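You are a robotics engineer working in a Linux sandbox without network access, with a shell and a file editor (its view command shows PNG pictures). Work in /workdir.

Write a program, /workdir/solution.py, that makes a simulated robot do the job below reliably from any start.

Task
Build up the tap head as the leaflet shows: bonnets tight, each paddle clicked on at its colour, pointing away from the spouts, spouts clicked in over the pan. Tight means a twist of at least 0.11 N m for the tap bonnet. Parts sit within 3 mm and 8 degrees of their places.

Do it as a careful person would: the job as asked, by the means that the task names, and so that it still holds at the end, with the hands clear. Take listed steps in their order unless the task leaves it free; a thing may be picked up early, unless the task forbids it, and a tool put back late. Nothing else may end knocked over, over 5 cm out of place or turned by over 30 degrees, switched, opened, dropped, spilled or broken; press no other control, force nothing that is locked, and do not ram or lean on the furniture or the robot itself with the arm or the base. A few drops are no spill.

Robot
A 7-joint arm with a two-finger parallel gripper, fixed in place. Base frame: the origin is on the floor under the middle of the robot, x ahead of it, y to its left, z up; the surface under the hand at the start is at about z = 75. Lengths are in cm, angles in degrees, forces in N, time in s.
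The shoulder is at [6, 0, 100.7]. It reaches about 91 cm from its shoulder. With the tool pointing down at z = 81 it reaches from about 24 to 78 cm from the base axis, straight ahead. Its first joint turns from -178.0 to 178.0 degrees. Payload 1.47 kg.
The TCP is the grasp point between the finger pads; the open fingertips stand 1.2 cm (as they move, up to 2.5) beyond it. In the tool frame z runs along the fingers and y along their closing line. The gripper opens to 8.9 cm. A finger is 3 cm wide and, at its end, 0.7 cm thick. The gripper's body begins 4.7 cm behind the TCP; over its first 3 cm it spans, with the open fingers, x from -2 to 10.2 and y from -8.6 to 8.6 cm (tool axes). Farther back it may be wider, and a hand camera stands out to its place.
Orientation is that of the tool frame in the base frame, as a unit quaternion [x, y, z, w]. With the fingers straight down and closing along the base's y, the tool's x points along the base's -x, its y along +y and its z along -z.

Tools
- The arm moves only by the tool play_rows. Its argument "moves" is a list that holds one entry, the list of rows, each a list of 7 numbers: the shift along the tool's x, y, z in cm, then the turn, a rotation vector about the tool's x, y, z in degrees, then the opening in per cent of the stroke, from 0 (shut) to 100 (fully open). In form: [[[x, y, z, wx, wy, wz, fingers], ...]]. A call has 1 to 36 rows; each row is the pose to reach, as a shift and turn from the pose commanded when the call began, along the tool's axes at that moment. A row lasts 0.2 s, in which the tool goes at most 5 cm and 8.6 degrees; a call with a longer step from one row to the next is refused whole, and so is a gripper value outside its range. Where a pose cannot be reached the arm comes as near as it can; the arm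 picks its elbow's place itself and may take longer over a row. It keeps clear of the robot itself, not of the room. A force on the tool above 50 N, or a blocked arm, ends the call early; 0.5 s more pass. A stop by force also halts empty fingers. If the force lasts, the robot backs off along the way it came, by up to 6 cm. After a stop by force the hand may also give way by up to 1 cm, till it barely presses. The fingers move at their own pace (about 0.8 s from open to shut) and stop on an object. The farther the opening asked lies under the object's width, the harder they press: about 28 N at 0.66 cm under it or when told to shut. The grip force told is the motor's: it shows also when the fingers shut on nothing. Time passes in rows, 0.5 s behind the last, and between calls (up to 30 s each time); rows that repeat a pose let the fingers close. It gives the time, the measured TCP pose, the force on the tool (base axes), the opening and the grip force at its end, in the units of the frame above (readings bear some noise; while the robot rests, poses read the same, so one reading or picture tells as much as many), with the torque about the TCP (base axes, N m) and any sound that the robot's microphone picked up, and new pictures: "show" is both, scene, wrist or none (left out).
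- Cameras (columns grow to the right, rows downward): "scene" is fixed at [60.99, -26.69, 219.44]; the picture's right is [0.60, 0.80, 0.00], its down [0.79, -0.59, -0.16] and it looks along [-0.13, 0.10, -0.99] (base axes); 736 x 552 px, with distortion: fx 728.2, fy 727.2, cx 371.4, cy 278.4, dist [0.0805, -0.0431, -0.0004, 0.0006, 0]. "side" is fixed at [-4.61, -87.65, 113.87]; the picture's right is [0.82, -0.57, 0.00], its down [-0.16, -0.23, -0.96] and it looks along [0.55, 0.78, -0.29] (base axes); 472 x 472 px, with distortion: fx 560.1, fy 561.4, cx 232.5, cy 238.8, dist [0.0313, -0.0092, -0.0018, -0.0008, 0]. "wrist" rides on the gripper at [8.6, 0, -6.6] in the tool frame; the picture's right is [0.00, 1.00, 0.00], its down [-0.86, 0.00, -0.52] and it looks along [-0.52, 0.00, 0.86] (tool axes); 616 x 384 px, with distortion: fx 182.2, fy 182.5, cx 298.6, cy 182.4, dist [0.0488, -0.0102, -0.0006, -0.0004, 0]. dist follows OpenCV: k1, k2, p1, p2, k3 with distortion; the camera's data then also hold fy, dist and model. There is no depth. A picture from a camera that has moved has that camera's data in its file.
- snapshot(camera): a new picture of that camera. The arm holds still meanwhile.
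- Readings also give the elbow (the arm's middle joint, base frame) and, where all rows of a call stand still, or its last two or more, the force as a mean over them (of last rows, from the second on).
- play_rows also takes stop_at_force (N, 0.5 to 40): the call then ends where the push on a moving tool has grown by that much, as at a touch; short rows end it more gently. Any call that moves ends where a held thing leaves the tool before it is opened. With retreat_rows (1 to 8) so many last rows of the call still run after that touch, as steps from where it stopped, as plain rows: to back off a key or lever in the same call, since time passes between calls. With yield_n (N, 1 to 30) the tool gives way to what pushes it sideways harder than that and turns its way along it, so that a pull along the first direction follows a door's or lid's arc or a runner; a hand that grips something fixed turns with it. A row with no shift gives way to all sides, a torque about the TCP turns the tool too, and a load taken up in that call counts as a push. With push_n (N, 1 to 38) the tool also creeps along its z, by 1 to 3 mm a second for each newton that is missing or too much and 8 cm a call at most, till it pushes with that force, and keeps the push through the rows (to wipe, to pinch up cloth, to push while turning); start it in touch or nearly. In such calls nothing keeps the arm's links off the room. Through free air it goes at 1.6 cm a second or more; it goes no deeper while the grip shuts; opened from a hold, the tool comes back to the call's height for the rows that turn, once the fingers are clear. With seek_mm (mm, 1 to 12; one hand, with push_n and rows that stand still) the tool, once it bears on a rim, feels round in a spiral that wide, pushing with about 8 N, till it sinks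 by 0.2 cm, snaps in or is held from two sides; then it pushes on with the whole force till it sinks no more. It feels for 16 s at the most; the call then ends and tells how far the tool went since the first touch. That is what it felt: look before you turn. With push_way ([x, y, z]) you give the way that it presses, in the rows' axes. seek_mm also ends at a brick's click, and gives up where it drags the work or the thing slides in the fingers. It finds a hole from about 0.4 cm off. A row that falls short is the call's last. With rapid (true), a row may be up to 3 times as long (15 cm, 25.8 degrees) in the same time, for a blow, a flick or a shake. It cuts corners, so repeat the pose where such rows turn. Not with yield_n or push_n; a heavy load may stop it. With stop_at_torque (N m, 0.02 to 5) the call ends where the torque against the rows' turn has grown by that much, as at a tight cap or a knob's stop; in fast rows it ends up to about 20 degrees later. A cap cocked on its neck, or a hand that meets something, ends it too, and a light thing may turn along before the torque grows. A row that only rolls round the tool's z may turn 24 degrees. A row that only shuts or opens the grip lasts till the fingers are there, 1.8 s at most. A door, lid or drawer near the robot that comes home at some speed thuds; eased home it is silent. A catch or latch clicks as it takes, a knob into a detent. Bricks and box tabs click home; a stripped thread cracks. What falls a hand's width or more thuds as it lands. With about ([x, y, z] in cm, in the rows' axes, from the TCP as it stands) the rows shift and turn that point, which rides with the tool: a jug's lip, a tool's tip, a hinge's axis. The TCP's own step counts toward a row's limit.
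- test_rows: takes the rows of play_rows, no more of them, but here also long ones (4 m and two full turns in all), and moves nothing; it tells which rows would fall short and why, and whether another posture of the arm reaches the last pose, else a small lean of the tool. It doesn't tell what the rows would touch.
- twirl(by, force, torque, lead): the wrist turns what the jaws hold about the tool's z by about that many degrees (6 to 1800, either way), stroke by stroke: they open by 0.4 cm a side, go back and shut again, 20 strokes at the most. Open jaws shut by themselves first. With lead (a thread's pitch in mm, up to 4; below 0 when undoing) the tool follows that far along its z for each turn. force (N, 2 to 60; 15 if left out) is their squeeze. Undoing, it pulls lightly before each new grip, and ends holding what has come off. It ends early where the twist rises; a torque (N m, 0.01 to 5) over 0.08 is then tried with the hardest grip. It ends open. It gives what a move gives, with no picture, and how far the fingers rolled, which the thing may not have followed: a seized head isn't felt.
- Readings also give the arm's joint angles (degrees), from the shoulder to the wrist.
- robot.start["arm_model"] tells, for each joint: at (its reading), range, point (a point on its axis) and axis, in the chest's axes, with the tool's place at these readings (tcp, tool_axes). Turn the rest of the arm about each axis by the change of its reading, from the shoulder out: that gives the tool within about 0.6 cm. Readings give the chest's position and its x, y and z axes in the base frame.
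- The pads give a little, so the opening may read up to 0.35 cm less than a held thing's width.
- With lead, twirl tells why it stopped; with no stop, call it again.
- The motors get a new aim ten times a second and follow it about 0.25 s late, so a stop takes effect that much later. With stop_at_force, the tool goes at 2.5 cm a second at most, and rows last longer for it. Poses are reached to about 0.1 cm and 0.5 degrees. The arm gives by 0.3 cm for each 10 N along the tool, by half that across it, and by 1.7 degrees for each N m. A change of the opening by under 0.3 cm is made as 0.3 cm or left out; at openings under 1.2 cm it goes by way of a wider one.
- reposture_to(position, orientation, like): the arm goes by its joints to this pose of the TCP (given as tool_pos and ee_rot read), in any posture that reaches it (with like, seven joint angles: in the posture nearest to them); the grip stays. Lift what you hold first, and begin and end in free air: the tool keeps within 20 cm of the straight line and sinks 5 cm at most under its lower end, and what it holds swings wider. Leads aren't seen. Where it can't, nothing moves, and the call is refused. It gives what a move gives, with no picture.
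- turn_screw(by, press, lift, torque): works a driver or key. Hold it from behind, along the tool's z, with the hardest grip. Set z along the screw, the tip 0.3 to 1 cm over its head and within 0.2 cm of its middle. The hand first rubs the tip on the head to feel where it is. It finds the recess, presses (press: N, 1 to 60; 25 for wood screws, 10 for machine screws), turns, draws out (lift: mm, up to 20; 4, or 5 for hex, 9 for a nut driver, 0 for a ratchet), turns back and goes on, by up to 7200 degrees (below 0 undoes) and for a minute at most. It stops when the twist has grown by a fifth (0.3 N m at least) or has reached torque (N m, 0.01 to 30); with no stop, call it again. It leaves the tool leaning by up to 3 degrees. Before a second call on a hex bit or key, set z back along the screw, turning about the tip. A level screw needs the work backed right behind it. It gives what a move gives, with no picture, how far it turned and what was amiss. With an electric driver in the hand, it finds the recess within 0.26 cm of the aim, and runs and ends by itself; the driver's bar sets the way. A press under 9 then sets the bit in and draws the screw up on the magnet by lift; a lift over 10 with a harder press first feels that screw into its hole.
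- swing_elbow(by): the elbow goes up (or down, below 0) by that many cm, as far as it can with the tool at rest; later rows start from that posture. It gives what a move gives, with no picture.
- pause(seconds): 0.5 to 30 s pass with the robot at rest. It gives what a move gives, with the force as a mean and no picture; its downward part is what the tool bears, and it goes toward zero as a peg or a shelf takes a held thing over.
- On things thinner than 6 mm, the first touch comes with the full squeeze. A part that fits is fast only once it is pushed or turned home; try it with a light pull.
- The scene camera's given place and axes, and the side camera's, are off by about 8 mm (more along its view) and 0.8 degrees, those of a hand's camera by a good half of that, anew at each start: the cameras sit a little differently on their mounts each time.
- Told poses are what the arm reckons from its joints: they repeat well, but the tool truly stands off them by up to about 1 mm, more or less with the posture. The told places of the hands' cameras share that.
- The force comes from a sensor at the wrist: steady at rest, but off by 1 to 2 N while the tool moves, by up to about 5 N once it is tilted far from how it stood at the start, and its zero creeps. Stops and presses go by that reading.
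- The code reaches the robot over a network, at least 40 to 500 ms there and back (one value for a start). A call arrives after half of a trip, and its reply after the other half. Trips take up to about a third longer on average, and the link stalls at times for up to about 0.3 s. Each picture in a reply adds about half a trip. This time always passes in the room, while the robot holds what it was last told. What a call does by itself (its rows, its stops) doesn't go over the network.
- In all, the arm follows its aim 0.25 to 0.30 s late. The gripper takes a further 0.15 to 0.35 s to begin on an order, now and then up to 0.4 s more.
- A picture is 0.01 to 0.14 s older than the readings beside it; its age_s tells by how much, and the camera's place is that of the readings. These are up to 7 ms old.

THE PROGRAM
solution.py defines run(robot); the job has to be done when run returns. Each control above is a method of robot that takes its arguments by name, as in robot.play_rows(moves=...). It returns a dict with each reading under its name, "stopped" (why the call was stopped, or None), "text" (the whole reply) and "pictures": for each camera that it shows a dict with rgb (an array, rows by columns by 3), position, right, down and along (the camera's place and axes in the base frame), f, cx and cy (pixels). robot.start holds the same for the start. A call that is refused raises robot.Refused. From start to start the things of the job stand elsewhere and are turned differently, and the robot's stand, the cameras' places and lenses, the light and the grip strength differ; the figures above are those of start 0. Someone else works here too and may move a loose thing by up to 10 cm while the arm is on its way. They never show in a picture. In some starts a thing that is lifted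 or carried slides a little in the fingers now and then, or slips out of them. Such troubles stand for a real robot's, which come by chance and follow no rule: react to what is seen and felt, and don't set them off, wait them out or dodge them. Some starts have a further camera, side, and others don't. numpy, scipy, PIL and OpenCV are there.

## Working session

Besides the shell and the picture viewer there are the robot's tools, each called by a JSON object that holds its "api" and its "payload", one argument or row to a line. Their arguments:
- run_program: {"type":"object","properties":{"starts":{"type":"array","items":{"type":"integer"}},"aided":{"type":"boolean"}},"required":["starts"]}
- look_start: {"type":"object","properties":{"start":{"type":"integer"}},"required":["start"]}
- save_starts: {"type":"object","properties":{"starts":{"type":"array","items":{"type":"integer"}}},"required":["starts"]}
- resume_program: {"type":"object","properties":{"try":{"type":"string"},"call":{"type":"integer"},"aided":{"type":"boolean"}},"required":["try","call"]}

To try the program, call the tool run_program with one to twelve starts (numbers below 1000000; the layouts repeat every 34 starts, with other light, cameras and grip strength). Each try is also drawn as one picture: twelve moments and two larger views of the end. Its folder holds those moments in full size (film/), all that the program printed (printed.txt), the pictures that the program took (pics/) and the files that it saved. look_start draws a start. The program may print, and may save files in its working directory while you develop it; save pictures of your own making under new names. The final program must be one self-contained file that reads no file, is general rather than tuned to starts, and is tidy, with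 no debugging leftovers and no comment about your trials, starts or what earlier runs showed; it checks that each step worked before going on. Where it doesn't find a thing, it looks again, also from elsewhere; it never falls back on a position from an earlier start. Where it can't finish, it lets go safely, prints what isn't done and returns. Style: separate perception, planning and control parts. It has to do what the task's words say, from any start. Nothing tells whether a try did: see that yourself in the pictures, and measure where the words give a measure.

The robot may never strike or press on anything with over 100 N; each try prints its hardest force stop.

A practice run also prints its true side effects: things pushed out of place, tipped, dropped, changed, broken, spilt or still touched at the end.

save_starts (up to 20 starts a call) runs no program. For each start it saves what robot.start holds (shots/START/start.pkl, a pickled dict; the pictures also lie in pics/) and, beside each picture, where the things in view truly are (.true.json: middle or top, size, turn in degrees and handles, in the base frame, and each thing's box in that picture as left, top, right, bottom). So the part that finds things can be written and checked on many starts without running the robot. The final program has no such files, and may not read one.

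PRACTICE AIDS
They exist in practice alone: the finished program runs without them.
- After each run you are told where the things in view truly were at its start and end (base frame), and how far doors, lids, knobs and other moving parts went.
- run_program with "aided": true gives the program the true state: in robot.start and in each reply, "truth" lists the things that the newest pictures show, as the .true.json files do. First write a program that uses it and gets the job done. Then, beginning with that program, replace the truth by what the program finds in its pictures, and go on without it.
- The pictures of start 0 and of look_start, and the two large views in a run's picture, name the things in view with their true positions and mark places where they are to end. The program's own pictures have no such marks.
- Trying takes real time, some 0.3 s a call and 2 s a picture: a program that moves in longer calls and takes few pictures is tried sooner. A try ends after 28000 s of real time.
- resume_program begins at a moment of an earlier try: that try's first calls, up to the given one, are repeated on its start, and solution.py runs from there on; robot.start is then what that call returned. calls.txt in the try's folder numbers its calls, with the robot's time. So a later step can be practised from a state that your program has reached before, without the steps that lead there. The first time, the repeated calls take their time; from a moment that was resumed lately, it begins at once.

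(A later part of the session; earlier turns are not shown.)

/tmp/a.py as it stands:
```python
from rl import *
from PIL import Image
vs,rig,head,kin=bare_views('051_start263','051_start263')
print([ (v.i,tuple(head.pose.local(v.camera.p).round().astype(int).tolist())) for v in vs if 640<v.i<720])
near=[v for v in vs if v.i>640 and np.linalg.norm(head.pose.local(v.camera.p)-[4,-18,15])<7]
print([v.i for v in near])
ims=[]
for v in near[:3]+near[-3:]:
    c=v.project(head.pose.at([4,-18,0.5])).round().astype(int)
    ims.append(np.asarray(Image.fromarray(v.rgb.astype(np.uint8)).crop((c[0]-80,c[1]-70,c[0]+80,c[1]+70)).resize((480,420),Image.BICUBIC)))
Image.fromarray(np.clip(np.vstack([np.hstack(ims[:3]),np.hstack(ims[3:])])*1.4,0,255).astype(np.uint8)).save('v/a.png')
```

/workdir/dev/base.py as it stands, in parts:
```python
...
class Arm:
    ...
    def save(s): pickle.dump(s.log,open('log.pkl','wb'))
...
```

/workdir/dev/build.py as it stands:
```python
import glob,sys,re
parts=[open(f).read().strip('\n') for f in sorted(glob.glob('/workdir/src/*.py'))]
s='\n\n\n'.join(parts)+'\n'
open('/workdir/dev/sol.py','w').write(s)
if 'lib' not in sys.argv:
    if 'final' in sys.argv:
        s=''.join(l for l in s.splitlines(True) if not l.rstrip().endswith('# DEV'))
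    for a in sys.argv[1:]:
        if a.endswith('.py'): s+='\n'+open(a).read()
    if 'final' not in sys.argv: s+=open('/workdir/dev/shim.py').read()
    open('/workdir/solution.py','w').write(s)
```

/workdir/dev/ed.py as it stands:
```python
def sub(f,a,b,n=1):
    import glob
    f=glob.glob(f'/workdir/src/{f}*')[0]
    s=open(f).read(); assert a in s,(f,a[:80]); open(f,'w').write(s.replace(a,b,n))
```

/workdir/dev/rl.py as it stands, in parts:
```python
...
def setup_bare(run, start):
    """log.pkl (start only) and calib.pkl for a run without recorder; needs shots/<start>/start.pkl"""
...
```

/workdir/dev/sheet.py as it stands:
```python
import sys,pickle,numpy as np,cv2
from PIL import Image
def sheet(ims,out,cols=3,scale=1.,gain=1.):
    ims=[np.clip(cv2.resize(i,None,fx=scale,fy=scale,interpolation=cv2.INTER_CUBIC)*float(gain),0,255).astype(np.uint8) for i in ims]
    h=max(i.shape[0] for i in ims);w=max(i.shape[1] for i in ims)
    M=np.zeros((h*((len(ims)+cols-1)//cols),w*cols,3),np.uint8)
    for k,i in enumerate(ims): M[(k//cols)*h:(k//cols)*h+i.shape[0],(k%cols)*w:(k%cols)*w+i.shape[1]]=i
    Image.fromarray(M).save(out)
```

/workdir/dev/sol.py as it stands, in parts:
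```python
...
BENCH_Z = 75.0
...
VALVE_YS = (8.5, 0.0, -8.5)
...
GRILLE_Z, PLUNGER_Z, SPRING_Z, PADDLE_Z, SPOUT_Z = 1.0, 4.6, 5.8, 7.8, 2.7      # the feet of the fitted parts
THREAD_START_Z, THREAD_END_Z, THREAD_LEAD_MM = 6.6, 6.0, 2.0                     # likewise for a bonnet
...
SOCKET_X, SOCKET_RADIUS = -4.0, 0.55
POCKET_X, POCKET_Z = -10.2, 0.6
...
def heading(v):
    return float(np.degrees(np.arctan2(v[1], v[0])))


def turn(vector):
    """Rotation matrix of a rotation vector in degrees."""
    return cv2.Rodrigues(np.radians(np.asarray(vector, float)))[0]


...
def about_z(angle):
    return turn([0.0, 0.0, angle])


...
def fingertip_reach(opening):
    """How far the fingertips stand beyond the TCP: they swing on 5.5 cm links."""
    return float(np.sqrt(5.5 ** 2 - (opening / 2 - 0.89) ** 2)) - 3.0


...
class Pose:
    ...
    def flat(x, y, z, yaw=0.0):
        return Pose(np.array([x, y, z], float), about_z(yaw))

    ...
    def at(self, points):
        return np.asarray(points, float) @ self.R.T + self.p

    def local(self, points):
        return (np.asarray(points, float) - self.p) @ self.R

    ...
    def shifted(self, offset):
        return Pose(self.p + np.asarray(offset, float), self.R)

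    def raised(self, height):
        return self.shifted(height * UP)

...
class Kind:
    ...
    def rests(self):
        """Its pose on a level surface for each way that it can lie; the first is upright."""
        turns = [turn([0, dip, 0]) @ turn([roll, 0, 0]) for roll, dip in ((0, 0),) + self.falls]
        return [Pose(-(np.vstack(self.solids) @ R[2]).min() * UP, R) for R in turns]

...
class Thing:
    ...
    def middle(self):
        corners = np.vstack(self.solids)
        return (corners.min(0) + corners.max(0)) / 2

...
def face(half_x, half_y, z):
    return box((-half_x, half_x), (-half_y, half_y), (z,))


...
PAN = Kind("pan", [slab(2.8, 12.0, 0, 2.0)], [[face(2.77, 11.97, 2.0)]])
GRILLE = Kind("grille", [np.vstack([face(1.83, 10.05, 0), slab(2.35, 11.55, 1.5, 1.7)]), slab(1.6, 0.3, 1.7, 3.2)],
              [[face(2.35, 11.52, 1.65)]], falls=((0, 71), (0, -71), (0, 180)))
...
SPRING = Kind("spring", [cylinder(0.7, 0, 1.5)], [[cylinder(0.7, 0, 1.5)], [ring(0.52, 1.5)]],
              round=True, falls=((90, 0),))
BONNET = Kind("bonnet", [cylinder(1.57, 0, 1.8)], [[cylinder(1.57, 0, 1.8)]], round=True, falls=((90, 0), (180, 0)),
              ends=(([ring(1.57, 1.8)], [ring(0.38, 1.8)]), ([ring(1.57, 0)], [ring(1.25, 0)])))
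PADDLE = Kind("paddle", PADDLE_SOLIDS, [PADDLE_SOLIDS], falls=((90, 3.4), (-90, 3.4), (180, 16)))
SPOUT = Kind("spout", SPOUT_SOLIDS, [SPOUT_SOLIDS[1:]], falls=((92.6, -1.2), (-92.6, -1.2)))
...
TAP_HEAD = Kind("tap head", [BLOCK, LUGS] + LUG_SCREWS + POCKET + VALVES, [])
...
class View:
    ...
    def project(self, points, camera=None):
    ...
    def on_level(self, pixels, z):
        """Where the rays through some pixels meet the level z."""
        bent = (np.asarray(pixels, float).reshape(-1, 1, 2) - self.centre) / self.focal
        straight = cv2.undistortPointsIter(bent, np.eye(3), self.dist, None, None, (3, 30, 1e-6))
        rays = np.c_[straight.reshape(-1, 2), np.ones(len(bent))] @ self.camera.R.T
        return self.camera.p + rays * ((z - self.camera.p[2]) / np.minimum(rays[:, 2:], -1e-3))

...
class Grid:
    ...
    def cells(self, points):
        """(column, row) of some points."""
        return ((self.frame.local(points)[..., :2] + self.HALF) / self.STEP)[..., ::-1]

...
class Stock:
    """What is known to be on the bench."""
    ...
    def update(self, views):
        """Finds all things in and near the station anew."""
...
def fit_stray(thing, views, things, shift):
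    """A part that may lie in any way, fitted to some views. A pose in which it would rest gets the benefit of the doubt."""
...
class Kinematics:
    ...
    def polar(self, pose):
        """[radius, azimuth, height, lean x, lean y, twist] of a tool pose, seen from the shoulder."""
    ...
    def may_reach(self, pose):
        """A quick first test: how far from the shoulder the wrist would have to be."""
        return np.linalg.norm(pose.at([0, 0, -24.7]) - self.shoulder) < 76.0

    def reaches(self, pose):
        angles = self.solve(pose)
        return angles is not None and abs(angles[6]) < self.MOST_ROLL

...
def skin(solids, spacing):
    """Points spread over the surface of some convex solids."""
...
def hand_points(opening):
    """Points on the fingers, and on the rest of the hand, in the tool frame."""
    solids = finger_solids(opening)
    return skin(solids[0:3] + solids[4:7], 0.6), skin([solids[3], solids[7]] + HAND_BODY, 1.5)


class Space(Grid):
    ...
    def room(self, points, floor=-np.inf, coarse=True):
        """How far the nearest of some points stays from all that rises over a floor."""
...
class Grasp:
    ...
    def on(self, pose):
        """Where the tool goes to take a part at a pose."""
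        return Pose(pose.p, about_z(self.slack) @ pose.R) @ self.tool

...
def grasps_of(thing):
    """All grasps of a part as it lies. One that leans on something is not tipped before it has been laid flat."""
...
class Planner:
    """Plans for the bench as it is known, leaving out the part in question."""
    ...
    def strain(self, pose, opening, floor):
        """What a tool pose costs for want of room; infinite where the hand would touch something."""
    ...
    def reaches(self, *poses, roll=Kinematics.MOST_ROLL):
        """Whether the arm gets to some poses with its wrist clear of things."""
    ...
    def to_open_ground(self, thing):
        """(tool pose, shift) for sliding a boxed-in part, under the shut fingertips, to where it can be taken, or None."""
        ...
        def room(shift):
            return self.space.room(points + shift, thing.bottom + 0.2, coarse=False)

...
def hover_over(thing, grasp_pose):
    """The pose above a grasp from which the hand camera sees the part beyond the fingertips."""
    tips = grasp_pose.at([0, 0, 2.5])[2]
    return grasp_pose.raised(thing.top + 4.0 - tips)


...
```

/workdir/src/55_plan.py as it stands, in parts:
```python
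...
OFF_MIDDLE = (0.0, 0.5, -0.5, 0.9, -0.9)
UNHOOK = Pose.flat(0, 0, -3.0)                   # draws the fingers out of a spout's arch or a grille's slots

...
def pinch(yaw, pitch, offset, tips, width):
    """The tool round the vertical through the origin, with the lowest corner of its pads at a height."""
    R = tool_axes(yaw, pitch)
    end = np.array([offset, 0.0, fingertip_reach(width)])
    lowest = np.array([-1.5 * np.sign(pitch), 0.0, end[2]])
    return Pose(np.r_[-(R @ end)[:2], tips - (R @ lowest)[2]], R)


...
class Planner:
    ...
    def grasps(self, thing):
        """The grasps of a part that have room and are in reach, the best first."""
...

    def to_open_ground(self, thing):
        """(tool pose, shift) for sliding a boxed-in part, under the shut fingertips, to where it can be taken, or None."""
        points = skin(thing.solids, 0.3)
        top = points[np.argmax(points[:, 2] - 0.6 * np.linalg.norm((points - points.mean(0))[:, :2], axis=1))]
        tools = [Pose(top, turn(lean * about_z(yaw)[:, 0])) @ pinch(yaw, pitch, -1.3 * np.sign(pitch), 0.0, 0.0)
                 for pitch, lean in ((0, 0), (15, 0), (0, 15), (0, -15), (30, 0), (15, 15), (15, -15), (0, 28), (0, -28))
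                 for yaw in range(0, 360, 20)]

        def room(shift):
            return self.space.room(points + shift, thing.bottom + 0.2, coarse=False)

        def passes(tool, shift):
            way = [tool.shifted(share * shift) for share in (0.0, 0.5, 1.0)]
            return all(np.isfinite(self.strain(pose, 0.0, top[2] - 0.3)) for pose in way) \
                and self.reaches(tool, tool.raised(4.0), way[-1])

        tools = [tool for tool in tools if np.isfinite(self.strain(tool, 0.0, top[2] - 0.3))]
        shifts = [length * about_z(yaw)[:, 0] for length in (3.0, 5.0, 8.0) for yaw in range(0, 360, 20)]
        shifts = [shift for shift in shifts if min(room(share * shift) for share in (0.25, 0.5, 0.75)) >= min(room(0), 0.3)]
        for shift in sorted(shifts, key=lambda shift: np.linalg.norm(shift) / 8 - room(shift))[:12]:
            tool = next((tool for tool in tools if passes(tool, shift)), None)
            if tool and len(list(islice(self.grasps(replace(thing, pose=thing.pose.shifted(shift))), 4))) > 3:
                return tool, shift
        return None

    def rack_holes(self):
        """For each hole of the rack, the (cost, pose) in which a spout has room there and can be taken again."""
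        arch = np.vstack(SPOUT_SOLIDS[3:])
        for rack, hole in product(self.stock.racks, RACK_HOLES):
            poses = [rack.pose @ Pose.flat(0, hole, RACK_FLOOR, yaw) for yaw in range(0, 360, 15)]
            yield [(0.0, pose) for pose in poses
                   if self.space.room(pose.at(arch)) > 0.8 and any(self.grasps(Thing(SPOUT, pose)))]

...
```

View /workdir/v/a.png

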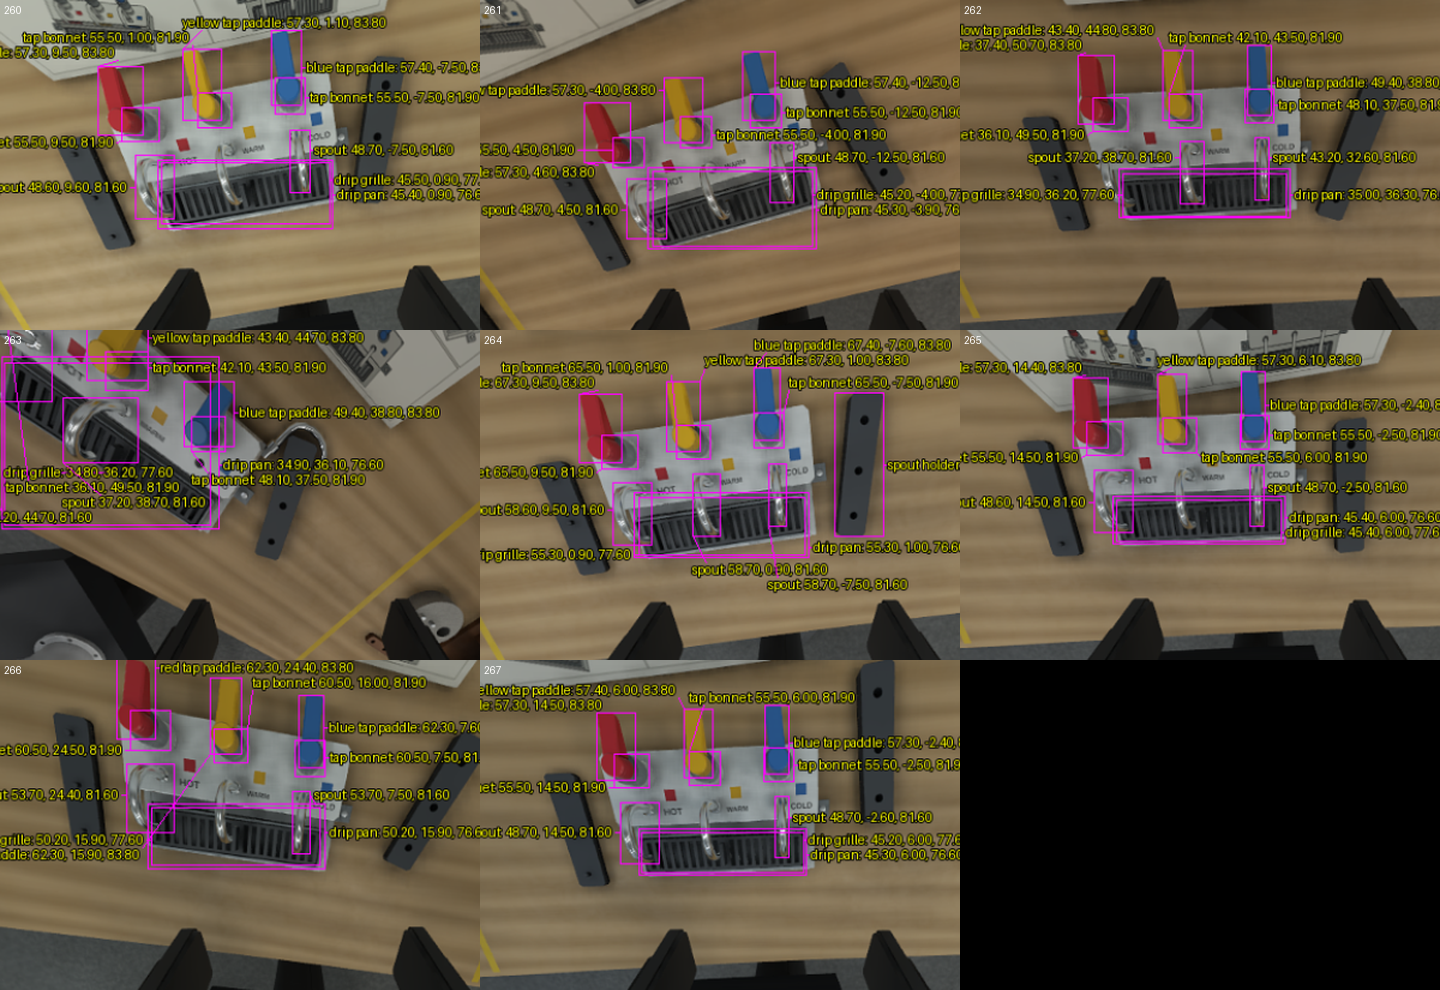

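```bash
cd /workdir; sed -i "s/bare_views('051_start263','051_start263')/setup_bare('051_start263',263)/" /tmp/a.py; dev/py /tmp/a.py
```

```text
calib 8 0.14587076101742014
[(641, (6, -17, 14)), (645, (0, -9, 23)), (647, (0, -2, 28)), (649, (-9, -11, 23)), (651, (3, -21, 28)), (654, (-4, -38, 28)), (656, (-4, -17, 28)), (658, (-4, 4, 28)), (660, (-4, 25, 28)), (663, (-4, 45, 28)), (666, (-23, 45, 28)), (668, (-23, 25, 28)), (670, (-20, 5, 28)), (672, (-20, -18, 28)), (674, (-23, -38, 28)), (676, (-6, -9, 23)), (678, (5, -17, 14)), (682, (0, -9, 22)), (684, (3, 0, 28)), (686, (-1, -29, 28)), (688, (-1, 13, 28)), (690, (4, 45, 28)), (692, (4, 25, 28)), (694, (4, 4, 28)), (696, (4, -17, 28)), (698, (4, -38, 28)), (700, (-10, -38, 28)), (702, (-10, -17, 28)), (705, (-10, 4, 28)), (707, (-10, 25, 28)), (709, (-10, 45, 28)), (711, (-6, -9, 23)), (713, (5, -17, 14)), (717, (0, -9, 22)), (719, (0, -2, 28))]
[641, 678, 713, 723, 747, 782, 817, 851, 886, 894, 921, 955, 965, 990, 1036, 1070, 1107]
```

View /workdir/v/a.png

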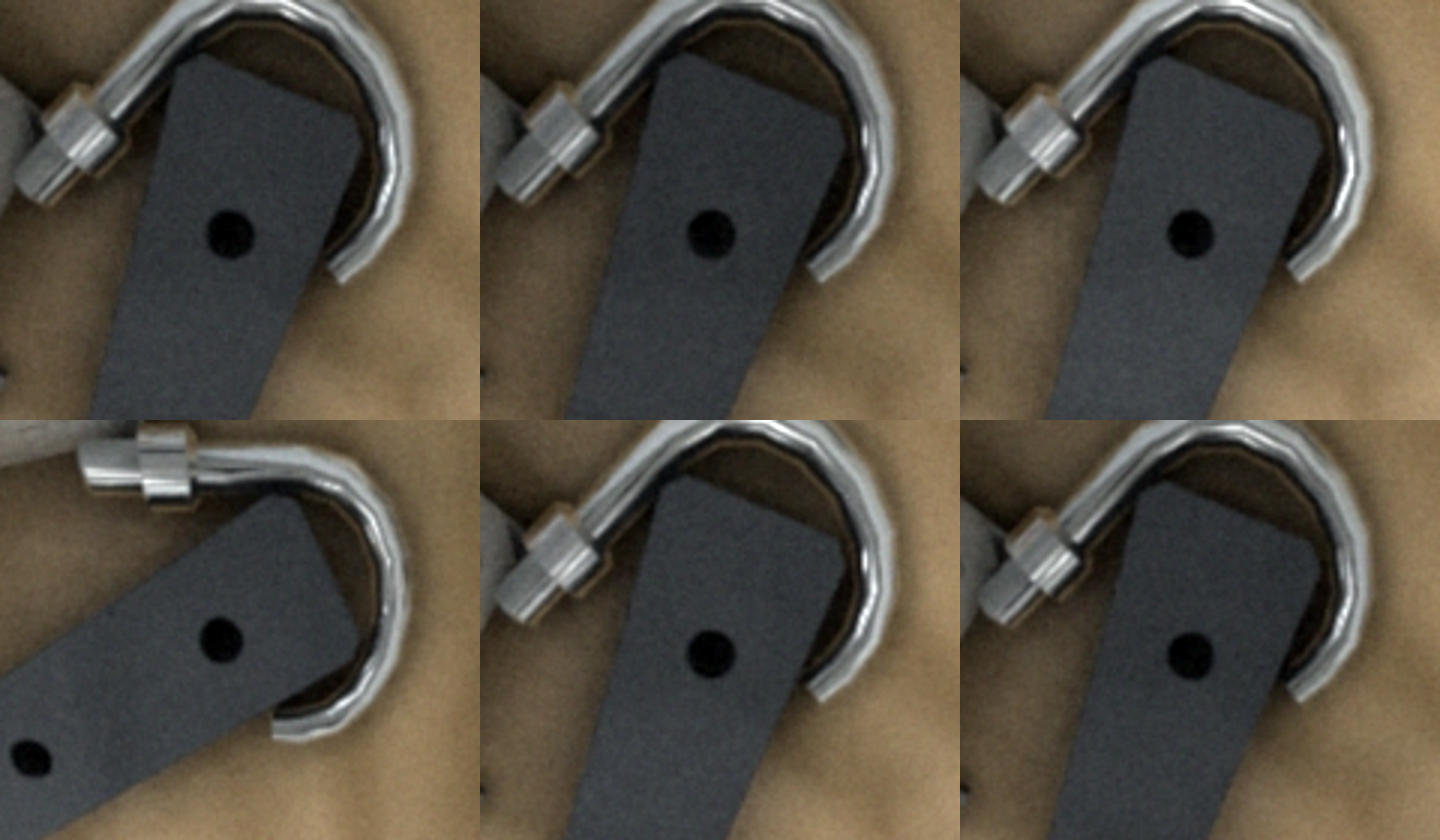

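```bash
cd /workdir; cat > dev/s263.py <<'E'
from rl import *
def state263():
    vs,rig,head,kin=setup_bare('051_start263',263); V={v.i:v for v in vs}
    spot=head.spot
    fixed=[Thing(TAP_HEAD,head.pose),Thing(PAN,spot(POCKET_X,0,POCKET_Z)),Thing(GRILLE,spot(POCKET_X,0,GRILLE_Z))]
    for y,c in zip(VALVE_YS,head.colours):
        fixed+=[Thing(BONNET,spot(0,y,THREAD_END_Z)),Thing(PADDLE,spot(0,y,PADDLE_Z),c)]
        if y>-1: fixed.append(Thing(SPOUT,spot(SOCKET_X,y,SPOUT_Z)))
    st=Stock(head,fixed); wit=[V[i] for i in (678,651,645,1036)]
    c=V[678].project(head.pose.at([4,-18,0.5])).round()
    px=lambda x,y: V[678].on_level(np.array([c[0]-80+x/3,c[1]-70+y/3]),BENCH_Z+.6)
    foot,leg=px(32,198),px(165,20)
    best=None
    for rest in (1,2):
        R0=SPOUT.rests[rest]; yaw=heading(leg-foot)-heading(R0.R[:,2])
        t=fit_stray(Thing(SPOUT,Pose.flat(*foot[:2],BENCH_Z,yaw)@R0,witnesses=wit),wit,fixed,0.5)
        if not best or t.support>best.support: best=t
    st.loose.append(best); st.update([V[i] for i in (654,656,658,660,663,666,668,670,672,674)])
    return st,kin,best,V
if __name__=='__main__':
    from collections import Counter
    st,kin,f,V=state263(); print(f.support,f.rest,st.head.pose.local(f.middle).round(1),f.bottom,[t.name for t in st.loose])
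    pl=Planner(kin,st,f); c=Counter()
    for g in grasps_of(f):
        pose=g.on(f.pose)
        if not kin.may_reach(pose): c['mayreach',g.hold.width]+=1; continue
        tips = pose.at(face(1.5, g.hold.width / 2, fingertip_reach(g.hold.width)))[:, 2].min()
        s=pl.strain(pose,g.opening,tips+.3)
        c['strain' if not np.isfinite(s) else 'reach' if not pl.reaches(pose,hover_over(f,pose)) else 'ok',g.hold.width]+=1
    print(dict(c)); print(pl.to_open_ground(f))
    points=skin(f.solids,.3); room=lambda s: pl.space.room(points+s,f.bottom+.2,coarse=False)
    print('room0',room(0))
    for L in (3,5,8):
        print(L,[(yaw,[round(float(room(k*L*about_z(yaw)[:,0])),1) for k in (.25,.5,.75,1)]) for yaw in range(0,360,20) if room(L*about_z(yaw)[:,0])>-.5])
    from PIL import Image
    H=pl.space.heights; im=np.dstack([np.clip(H*40+40*(H>0),0,255)]*3).astype(np.uint8)
    for p in np.round(pl.space.cells(points)).astype(int): im[p[1],p[0],0]=255
    Image.fromarray(im).resize((im.shape[1]*3,im.shape[0]*3),0).save('v/a.png'); print(im.shape)
E
dev/py dev/s263.py
```

```text
calib 8 0.14587076101742014Traceback (most recent call last):
  File "/workdir/dev/s263.py", line 22, in <module>
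    st,kin,f,V=state263(); print(f.support,f.rest,st.head.pose.local(f.middle).round(1),f.bottom,[t.name for t in st.loose])
               ~~~~~~~~^^
  File "/workdir/dev/s263.py", line 15, in state263
    R0=SPOUT.rests[rest]; yaw=heading(leg-foot)-heading(R0.R[:,2])
                              ~~~~~~~^^^^^^^^^^
  File "/workdir/dev/sol.py", line 54, in heading
    return float(np.degrees(np.arctan2(v[1], v[0])))
                                       ~^^^
IndexError: index 1 is out of bounds for axis 0 with size 1
```

```bash
cd /workdir; sed -i 's#BENCH_Z+.6)$#BENCH_Z+.6).reshape(3)#' dev/s263.py; dev/py dev/s263.py
```

```text
calib 8 0.14587076101742014
0.35635313391685486 1 [  4.4 -16.9   0.7] 75.0 ['spout', 'leaflet', 'spout rack', 'peg plate', 'plunger', 'spring', 'spring', 'spring', 'spring', 'spring', 'spring', 'spring']
{('mayreach', 1.0): 4, ('strain', 1.6): 40, ('strain', 1.5): 24, ('strain', 7.0): 32}
None
room0 -1.0
3 [(60, [-1.0, -1.0, 0.3, 0.3])]
5 [(40, [-1.0, -1.0, -1.0, 0.1]), (60, [-1.0, 0.3, 0.5, 0.9]), (80, [-1.0, -1.0, 0.1, 0.9]), (100, [-1.0, -1.0, -1.0, 0.3])]
8 [(0, [-1.0, -1.0, -1.0, 0.1]), (100, [-1.0, -1.0, -1.0, 0.5]), (120, [-1.0, -1.0, -1.0, 0.1]), (320, [-1.0, -1.0, -1.0, 0.5]), (340, [-1.0, -1.0, -1.0, 0.9])]
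(361, 621, 3)
```

View /workdir/v/a.png

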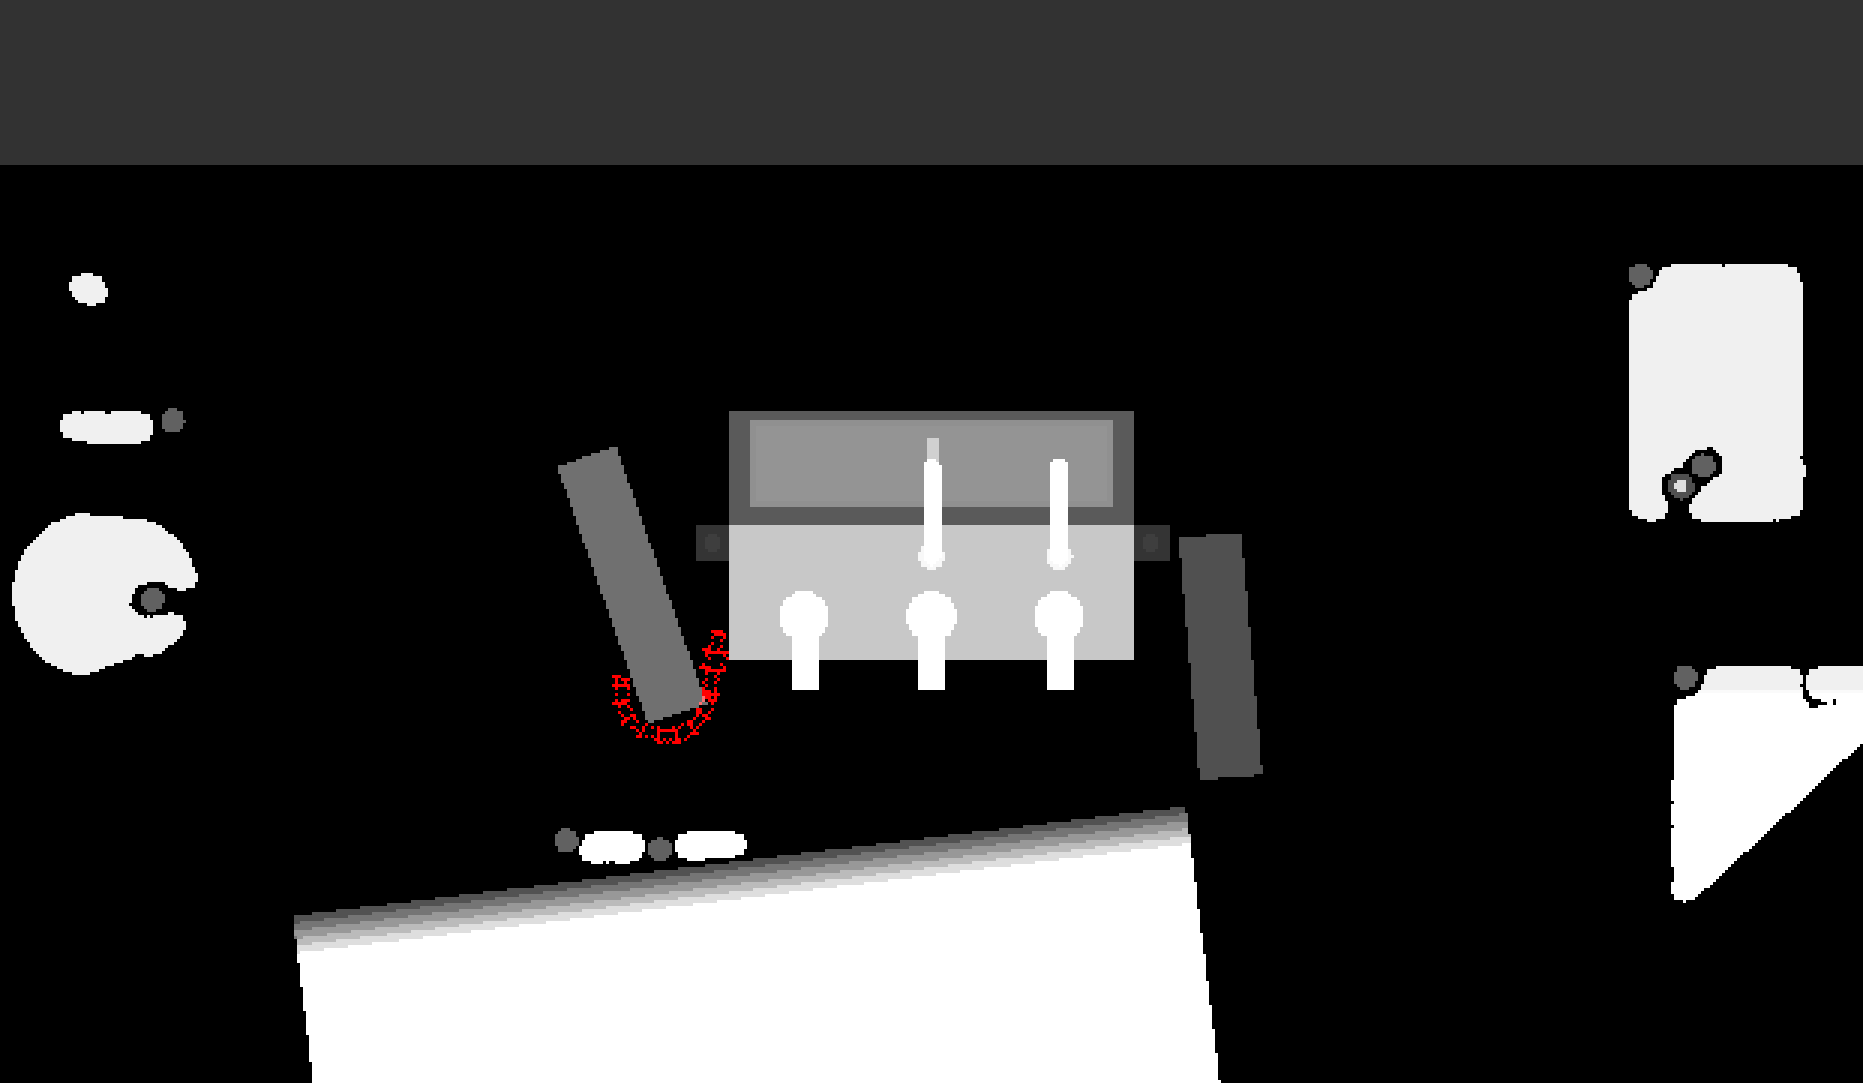

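```bash
cd /workdir; cp -r src dev/src_ctx14; cat dev/stuck.py; cat > /tmp/e.py <<'E'
from ed import sub
s=open('/workdir/src/55_plan.py').read()
a=s.index('    def to_open_ground(self, thing):'); b=s.index('    def rack_holes(self):')
new='''    def fingertip_poses(self, thing):
        """(tool pose, floor) in which the shut fingertips have room to press on a part, first at its top and middle."""
        for aside, solids in product((0.0, 0.45, -0.45), [thing.solids] + [[solid] for solid in thing.solids]):
            points = skin(solids, 0.3)
            top = points[np.argmax(points[:, 2] - 0.6 * np.linalg.norm((points - points.mean(0))[:, :2], axis=1))]
            for (pitch, lean), yaw in product(FINGERTIP_LEANS, range(0, 360, 20)):
                tool = Pose(top, turn(lean * about_z(yaw)[:, 0])) @ pinch(yaw, pitch, -1.3 * np.sign(pitch), 0.0, 0.0) \\
                    @ Pose.flat(0, aside, 0)
                if self.kin.may_reach(tool) and np.isfinite(self.strain(tool, 0.0, top[2] - 0.3)):
                    yield tool, top[2] - 0.3

    def to_open_ground(self, thing):
        """(tool pose, shift) for sliding a boxed-in part, under the shut fingertips, to where it can be taken, or None."""
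        points = skin(thing.solids, 0.3)

        def rubs(shift):
            return np.mean(self.space.room((points + shift)[:, None], thing.bottom + 0.2, coarse=False) < 0)

        def passes(tool, floor, shift):
            way = [tool.shifted(share * shift) for share in (0.3, 0.6, 1.0)]
            return all(np.isfinite(self.strain(pose, 0.0, floor)) for pose in way) \\
                and self.reaches(tool, tool.raised(4.0), way[-1])

        tools = list(islice(self.fingertip_poses(thing), 400))
        ranked = []
        for length, yaw in product((2.0, 3.0, 5.0, 8.0), range(0, 360, 15)):
            shift = length * about_z(yaw)[:, 0]
            rubbing = max(rubs(share * shift) for share in np.linspace(0, 1, 7))
            if rubbing < rubs(0) + 0.03:
                room = self.space.room(points + shift, thing.bottom + 0.2, coarse=False)
                ranked.append((length / 8 + 30 * rubbing - room, shift))
        shifts = [shift for _, shift in sorted(ranked, key=lambda entry: entry[0])[:16]]
        for least, shift in product((4, 1), shifts):
            if len(list(islice(self.grasps(replace(thing, pose=thing.pose.shifted(shift))), least))) == least:
                if tool := next((tool for tool, floor in tools if passes(tool, floor, shift)), None):
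                    return tool, shift
        return None

'''
open('/workdir/src/55_plan.py','w').write(s[:a]+new+s[b:])
sub('55','''UNHOOK = Pose.flat(0, 0, -3.0)  ''','''FINGERTIP_LEANS = ((0, 0), (15, 0), (0, 15), (0, -15), (30, 0), (15, 15), (15, -15), (0, 28), (0, -28))
UNHOOK = Pose.flat(0, 0, -3.0)  ''')
E
dev/py /tmp/e.py; python dev/build.py lib; cat > /tmp/a.py <<'E'
from s263 import *
import time
st,kin,f,V=state263(); pl=Planner(kin,st,f); t=time.time(); T=list(pl.fingertip_poses(f)); print(len(T),time.time()-t)
t=time.time(); p=pl.to_open_ground(f); print(time.time()-t, p and (kin.polar(p[0]).round(), f.pose.local(p[0].at([0,0,2.5])).round(1), p[1].round(1)))
for L in (2,3,4,5):
  for yaw in (45,60,75): print(L,yaw,[(g.hold.width) for g in islice(pl.grasps(replace(f,pose=f.pose.shifted(L*about_z(yaw)[:,0]))),5)])
E
dev/py /tmp/a.py
```

```text
"""how often a fallen part has no grasp"""
from dry import *
import collections
def state(f,stage):
    st=load_stock(f); run=os.path.basename(f)[6:-6]; kin=Kinematics(load(run)[0][2]); h=st.head
    order=[PAN,GRILLE,PLUNGER,SPRING,BONNET,PADDLE,SPOUT]; done=order[:order.index(stage)]
    src=[t for t in st.loose if t.kind is stage and abs(h.pose.local(t.pose.p)[1])<42.5 and h.pose.local(t.pose.p)[0]<20]
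    st.loose=[t for t in st.loose if t.kind not in done]
    for k in done:
        if k in (PAN,GRILLE): st.fixed.append(Thing(k,h.spot(POCKET_X,0,POCKET_Z if k is PAN else GRILLE_Z)))
        else: st.fixed+=[Thing(k,h.spot(0,y,{PLUNGER:PLUNGER_Z,SPRING:SPRING_Z,BONNET:THREAD_END_Z,PADDLE:PADDLE_Z}[k])) for y in VALVE_YS]
    return st,kin,src
def one(a):
    f,name,n=a; kind=KINDS[name]; st,kin,src=state(f,kind); rng=np.random.default_rng(1); res=[]
    base=list(st.loose)
    while len(res)<n:
        s=src[rng.integers(len(src))]; st.loose=[t for t in base if t is not s]
        where='near' if rng.random()<.6 else 'head'
        c=s.pose.p+np.r_[rng.normal(0,3.5,2),0] if where=='near' else st.head.pose.at([rng.uniform(-17,10),rng.uniform(-19,19),0])
        rest=rng.integers(0 if kind is not SPOUT else 1,len(kind.rests))
        t=Thing(kind,kind.laid(rest,Pose.flat(c[0],c[1],75,rng.uniform(0,360))),witnesses=[1],support=.5)
        P=Planner(kin,st,None); pts=skin(t.solids,.4)
        if P.space.room(pts,75.0,coarse=False)<0:
            hs=floor_height(pts,st.things,{x.kind for x in st.things})
            if hs.max()>79.3 or (hs>75.1).mean()<.3 or P.space.room(pts+5*UP,75.0,coarse=False)<0: continue
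            t.pose=t.pose.raised(hs.max()-75)
            for _ in range(2): t.pose=lodged(t,st.things)
            if Thing(kind,t.pose).rest!=rest or (floor_height(skin(t.solids,.4),st.things,{x.kind for x in st.things},.2)-skin(t.solids,.4)[:,2]).max()>.3: continue
            where+='/on'
        st.loose.append(t); P=Planner(kin,st,t); plan=P.to_free_spot(t)
        ok='ok' if plan else 'drag' if hasattr(P,'to_drag') and P.to_drag(t) else 'nograsp' if not any(P.grasps(t)) else 'nogoal'
        res.append((where,ok,os.path.basename(f)[6:-6],st.head.pose.local(t.middle).round().tolist(),int(rest)))
    return res
if __name__=='__main__':
    from multiprocessing import Pool
    cv2.setNumThreads(1)
    fs={int(f.split('start')[1].split('_')[0])%34:f for f in sorted(glob.glob('/tmp/stock_*_0.pkl'))}
    for name in sys.argv[2:]:
        with Pool(2) as p: R=sum(p.map(one,[(fs[k],name,int(sys.argv[1])) for k in sorted(fs)[::3]]),[])
        c=collections.defaultdict(collections.Counter)
        for r in R: c[r[0]][r[1]]+=1
        print(name,{k:dict(v) for k,v in sorted(c.items())})
        print('  ',[(r[0],r[1][2],*map(int,r[3]),r[4]) for r in R if r[1].startswith('no')][:14])
calib 8 0.14587076101742014
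385 2.3360273838043213
3.1345374584198 None
2 45 []
2 60 []
2 75 []
3 45 []
3 60 []
3 75 []
4 45 []
4 60 []
4 75 []
5 45 []
5 60 []
5 75 []
```

```bash
cd /workdir; cat > /tmp/a.py <<'E'
from s263 import *
from collections import Counter
st,kin,f,V=state263(); print('head yaw',st.head.pose.yaw)
def why(pl,t):
    c=Counter()
    for g in grasps_of(t):
        pose=g.on(t.pose)
        if not kin.may_reach(pose): c['mayreach',g.hold.width]+=1; continue
        tips = pose.at(face(1.5, g.hold.width / 2, fingertip_reach(g.hold.width)))[:, 2].min()
        F,B=hand_points(round(g.opening,1)); br=pl.space.room(pose.at(B)); fr=pl.space.room(pose.at(F),tips+.3,coarse=False)
        c['body' if br<.3 and fr>=.04 else 'fing' if br>=.3 and fr<.04 else 'both' if br<.3 else 'reach' if not pl.reaches(pose,hover_over(t,pose)) else 'ok',g.hold.width]+=1
    return dict(c)
for k in range(2):
    pl=Planner(kin,st,f)
    for L in (0,2,3,5): print(L,why(pl,replace(f,pose=f.pose.shifted(L*about_z(60)[:,0]))))
    print(pl.to_open_ground(f))
    st.unknown=st.unknown*0; st.loose=[t for t in st.loose if t.kind is not SPRING]
from PIL import Image
v=V[656]; Image.fromarray(np.clip(v.rgb*1.3,0,255).astype(np.uint8)).resize((1232,768),Image.BICUBIC).save('v/a.png')
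E
dev/py /tmp/a.py; grep -n "def heights" -B2 -A28 src/30_bench.py; grep -n "def find_leaflet" -A40 src/30_bench.py
```

```text
calib 8 0.14587076101742014
head yaw 44.831106841547715
0 {('mayreach', 1.0): 4, ('both', 1.6): 40, ('both', 1.5): 16, ('fing', 1.5): 8, ('body', 7.0): 32}
2 {('mayreach', 1.0): 4, ('both', 1.6): 40, ('body', 1.5): 16, ('both', 1.5): 8, ('body', 7.0): 22, ('reach', 7.0): 10}
3 {('mayreach', 1.0): 4, ('both', 1.6): 40, ('body', 1.5): 24, ('body', 7.0): 24, ('reach', 7.0): 8}
5 {('mayreach', 1.0): 4, ('body', 1.6): 28, ('both', 1.6): 12, ('both', 1.5): 24, ('body', 7.0): 30, ('reach', 7.0): 2}
None
0 {('mayreach', 1.0): 4, ('both', 1.6): 40, ('fing', 1.5): 20, ('both', 1.5): 4, ('body', 7.0): 28, ('ok', 7.0): 2, ('reach', 7.0): 2}
2 {('mayreach', 1.0): 4, ('both', 1.6): 40, ('ok', 1.5): 12, ('body', 1.5): 4, ('fing', 1.5): 8, ('ok', 7.0): 12, ('body', 7.0): 8, ('reach', 7.0): 12}
3 {('mayreach', 1.0): 4, ('both', 1.6): 40, ('ok', 1.5): 20, ('body', 1.5): 4, ('ok', 7.0): 12, ('body', 7.0): 6, ('reach', 7.0): 14}
5 {('mayreach', 1.0): 4, ('ok', 1.6): 8, ('both', 1.6): 11, ('body', 1.6): 17, ('reach', 1.6): 3, ('fing', 1.6): 1, ('ok', 1.5): 16, ('body', 1.5): 8, ('body', 7.0): 12, ('ok', 7.0): 4, ('reach', 7.0): 16}
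(Pose(p=array([54.48108819, 34.6444901 , 78.99123031]), R=array([[-5.00000000e-01, -8.36516304e-01, -2.24143868e-01],
       [-8.66025404e-01,  4.82962913e-01,  1.29409523e-01],
       [-1.38745686e-17,  2.58819045e-01, -9.65925826e-01]])), array([2.5       , 4.33012702, 0.        ]))
91-        self.solid[self.hidden.all(0) & self.usable[0] | self.cover(solids, 0.3)] = 0.0
92-
93:    def heights(self):
94-        """How high the things not yet explained may be: low in front, and as steep as a leaflet at the back.
95-
96-        Off the bench there is a token height, so that nothing gets set down there.
97-        """
98-        footprints = cv2.morphologyEx(((self.solid > 0.5) & self.usable[0]).astype(np.uint8), cv2.MORPH_OPEN, disc(9))
99-        back = np.arange(self.SHAPE[0]) * self.STEP - self.HALF[0] - 7.0
100-        return np.where(self.bench, footprints * np.clip(1.75 * back, 5.0, 27.0)[:, None], 0.25).astype(np.float32)
101-
102-    def matches(self, kind, evidence):
103-        """The poses at which a long thing's footprint stands out, the best first."""
104-        evidence = cv2.morphologyEx(evidence, cv2.MORPH_CLOSE, disc(5))[::2, ::2]
105-        scores = []
106-        for yaw in range(0, 180, 3):
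107-            inside = stamp((73, 73), [(kind.solids[0] @ about_z(yaw).T)[:, 1::-1] * 0.95 / (2 * self.STEP) + 36])
108-            band = cv2.dilate(inside, disc(7)) - cv2.dilate(inside, disc(3))
109-            scores.append(cv2.filter2D(evidence, -1, inside / inside.sum() - band / band.sum()))
110-        best = np.max(scores, 0) * (np.abs(np.arange(evidence.shape[1]) * 2 * self.STEP - self.HALF[1]) < STATION_HALF_WIDTH - 4)
111-        while best.max() > 0.45:
112-            column, row = cv2.minMaxLoc(best)[3]
113-            yield self.place((2 * column, 2 * row), 3 * np.argmax([score[row, column] for score in scores]))
114-            cv2.circle(best, (column, row), 8, 0.0, -1)
115-
116-    def patches(self, colour, smallest, largest):
117-        """The middle of each footprint of a colour and an area, turned along its length."""
118-        mask = cv2.morphologyEx(self.solid * self.colour[colour], cv2.MORPH_CLOSE, disc(5))
119-        found = []
120-        for cells in blobs(cv2.blur(mask, (3, 3)) > 0.35):
121-            if smallest < len(cells) * self.STEP ** 2 < largest:
206:def find_leaflet(ground):
207-    """The leaflet, in slices: it leans back at 60 degrees from its front edge."""
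208-    solid = cv2.morphologyEx((ground.solid > 0.5).astype(np.uint8), cv2.MORPH_CLOSE, disc(7))
209-    solid = cv2.morphologyEx(solid, cv2.MORPH_OPEN, np.ones((33, 33), np.uint8))
210-    columns = np.abs(np.arange(Grid.SHAPE[1]) * Grid.STEP - Grid.HALF[1]) < STATION_HALF_WIDTH - 2
211-    cells = max(blobs(solid * columns * (np.arange(Grid.SHAPE[0]) > Grid.SHAPE[0] // 2)[:, None]), key=len, default=[])
212-    if len(cells) * Grid.STEP ** 2 < 300:
213-        return []
214-    front = np.array([(c, cells[cells[:, 0] == c, 1].min()) for c in np.unique(cells[:, 0])])
215-    dy, dx, *middle = cv2.fitLine(front[10:-10].astype(np.float32), cv2.DIST_WELSCH, 0, 0.01, 0.01).ravel()
216-    edge = ground.place(middle, heading([dx * np.sign(dy), abs(dy)]) - 90)
217-    spread = edge.local([ground.place(cell).p for cell in cells[::7]])
218-    sides = spread[spread[:, 0] < 7, 1]
219-    slices = [box((x, 22.0), (sides.min() - 0.2, sides.max() + 0.2), (0, 1.75 * (x + 0.6))) for x in np.arange(0, 15, 0.5)]
220-    return [Thing(Kind("leaflet", slices, []), edge)]
221-
222-
223-def find_long_things(ground, wanted):
224-    """The pan and the grille, if they are still loose, and the two dark holders."""
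225-    things = []
226-    for kinds in ((PAN,), (RACK, PEG_PLATE), (RACK, PEG_PLATE), (GRILLE,)):
227-        kinds = [kind for kind in kinds if kind in wanted and kind not in [thing.kind for thing in things]]
228-        if kinds:
229-            evidence = {PAN: ground.solid * (1 - ground.dark), GRILLE: np.maximum(ground.solid, ground.dark * ground.bench)}
230-            for guess in islice(ground.matches(kinds[0], evidence.get(kinds[0], ground.solid)), 3):
231-                thing = max((settle(kind, [guess], ground.views, 0.8, 3.0) for kind in kinds), key=lambda t: t.support)
232-                if thing.support > 0.3:
233-                    things.append(thing)
234-                    ground.erase(thing.solids)
235-                    ground.dark[ground.cover(thing.solids, 1.0)] = 0.0
236-                    break
237-    return things
238-
239-
240-def find_spouts(rack, views):
241-    """The spouts that stand in a rack."""
242-    found = []
243-    for hole in RACK_HOLES:
244-        guesses = [rack.pose @ Pose.flat(0, hole, RACK_FLOOR, yaw) @ SPOUT_LEAN for yaw in range(0, 360, 10)]
245-        seen = best_views(views, guesses[0].p + ring(4, 7, 8), 6)
246-        shine = [np.mean([view.sample(view.map("shine"), pose.at(ARCH[1:-1])) for view in seen]) for pose in guesses]
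```

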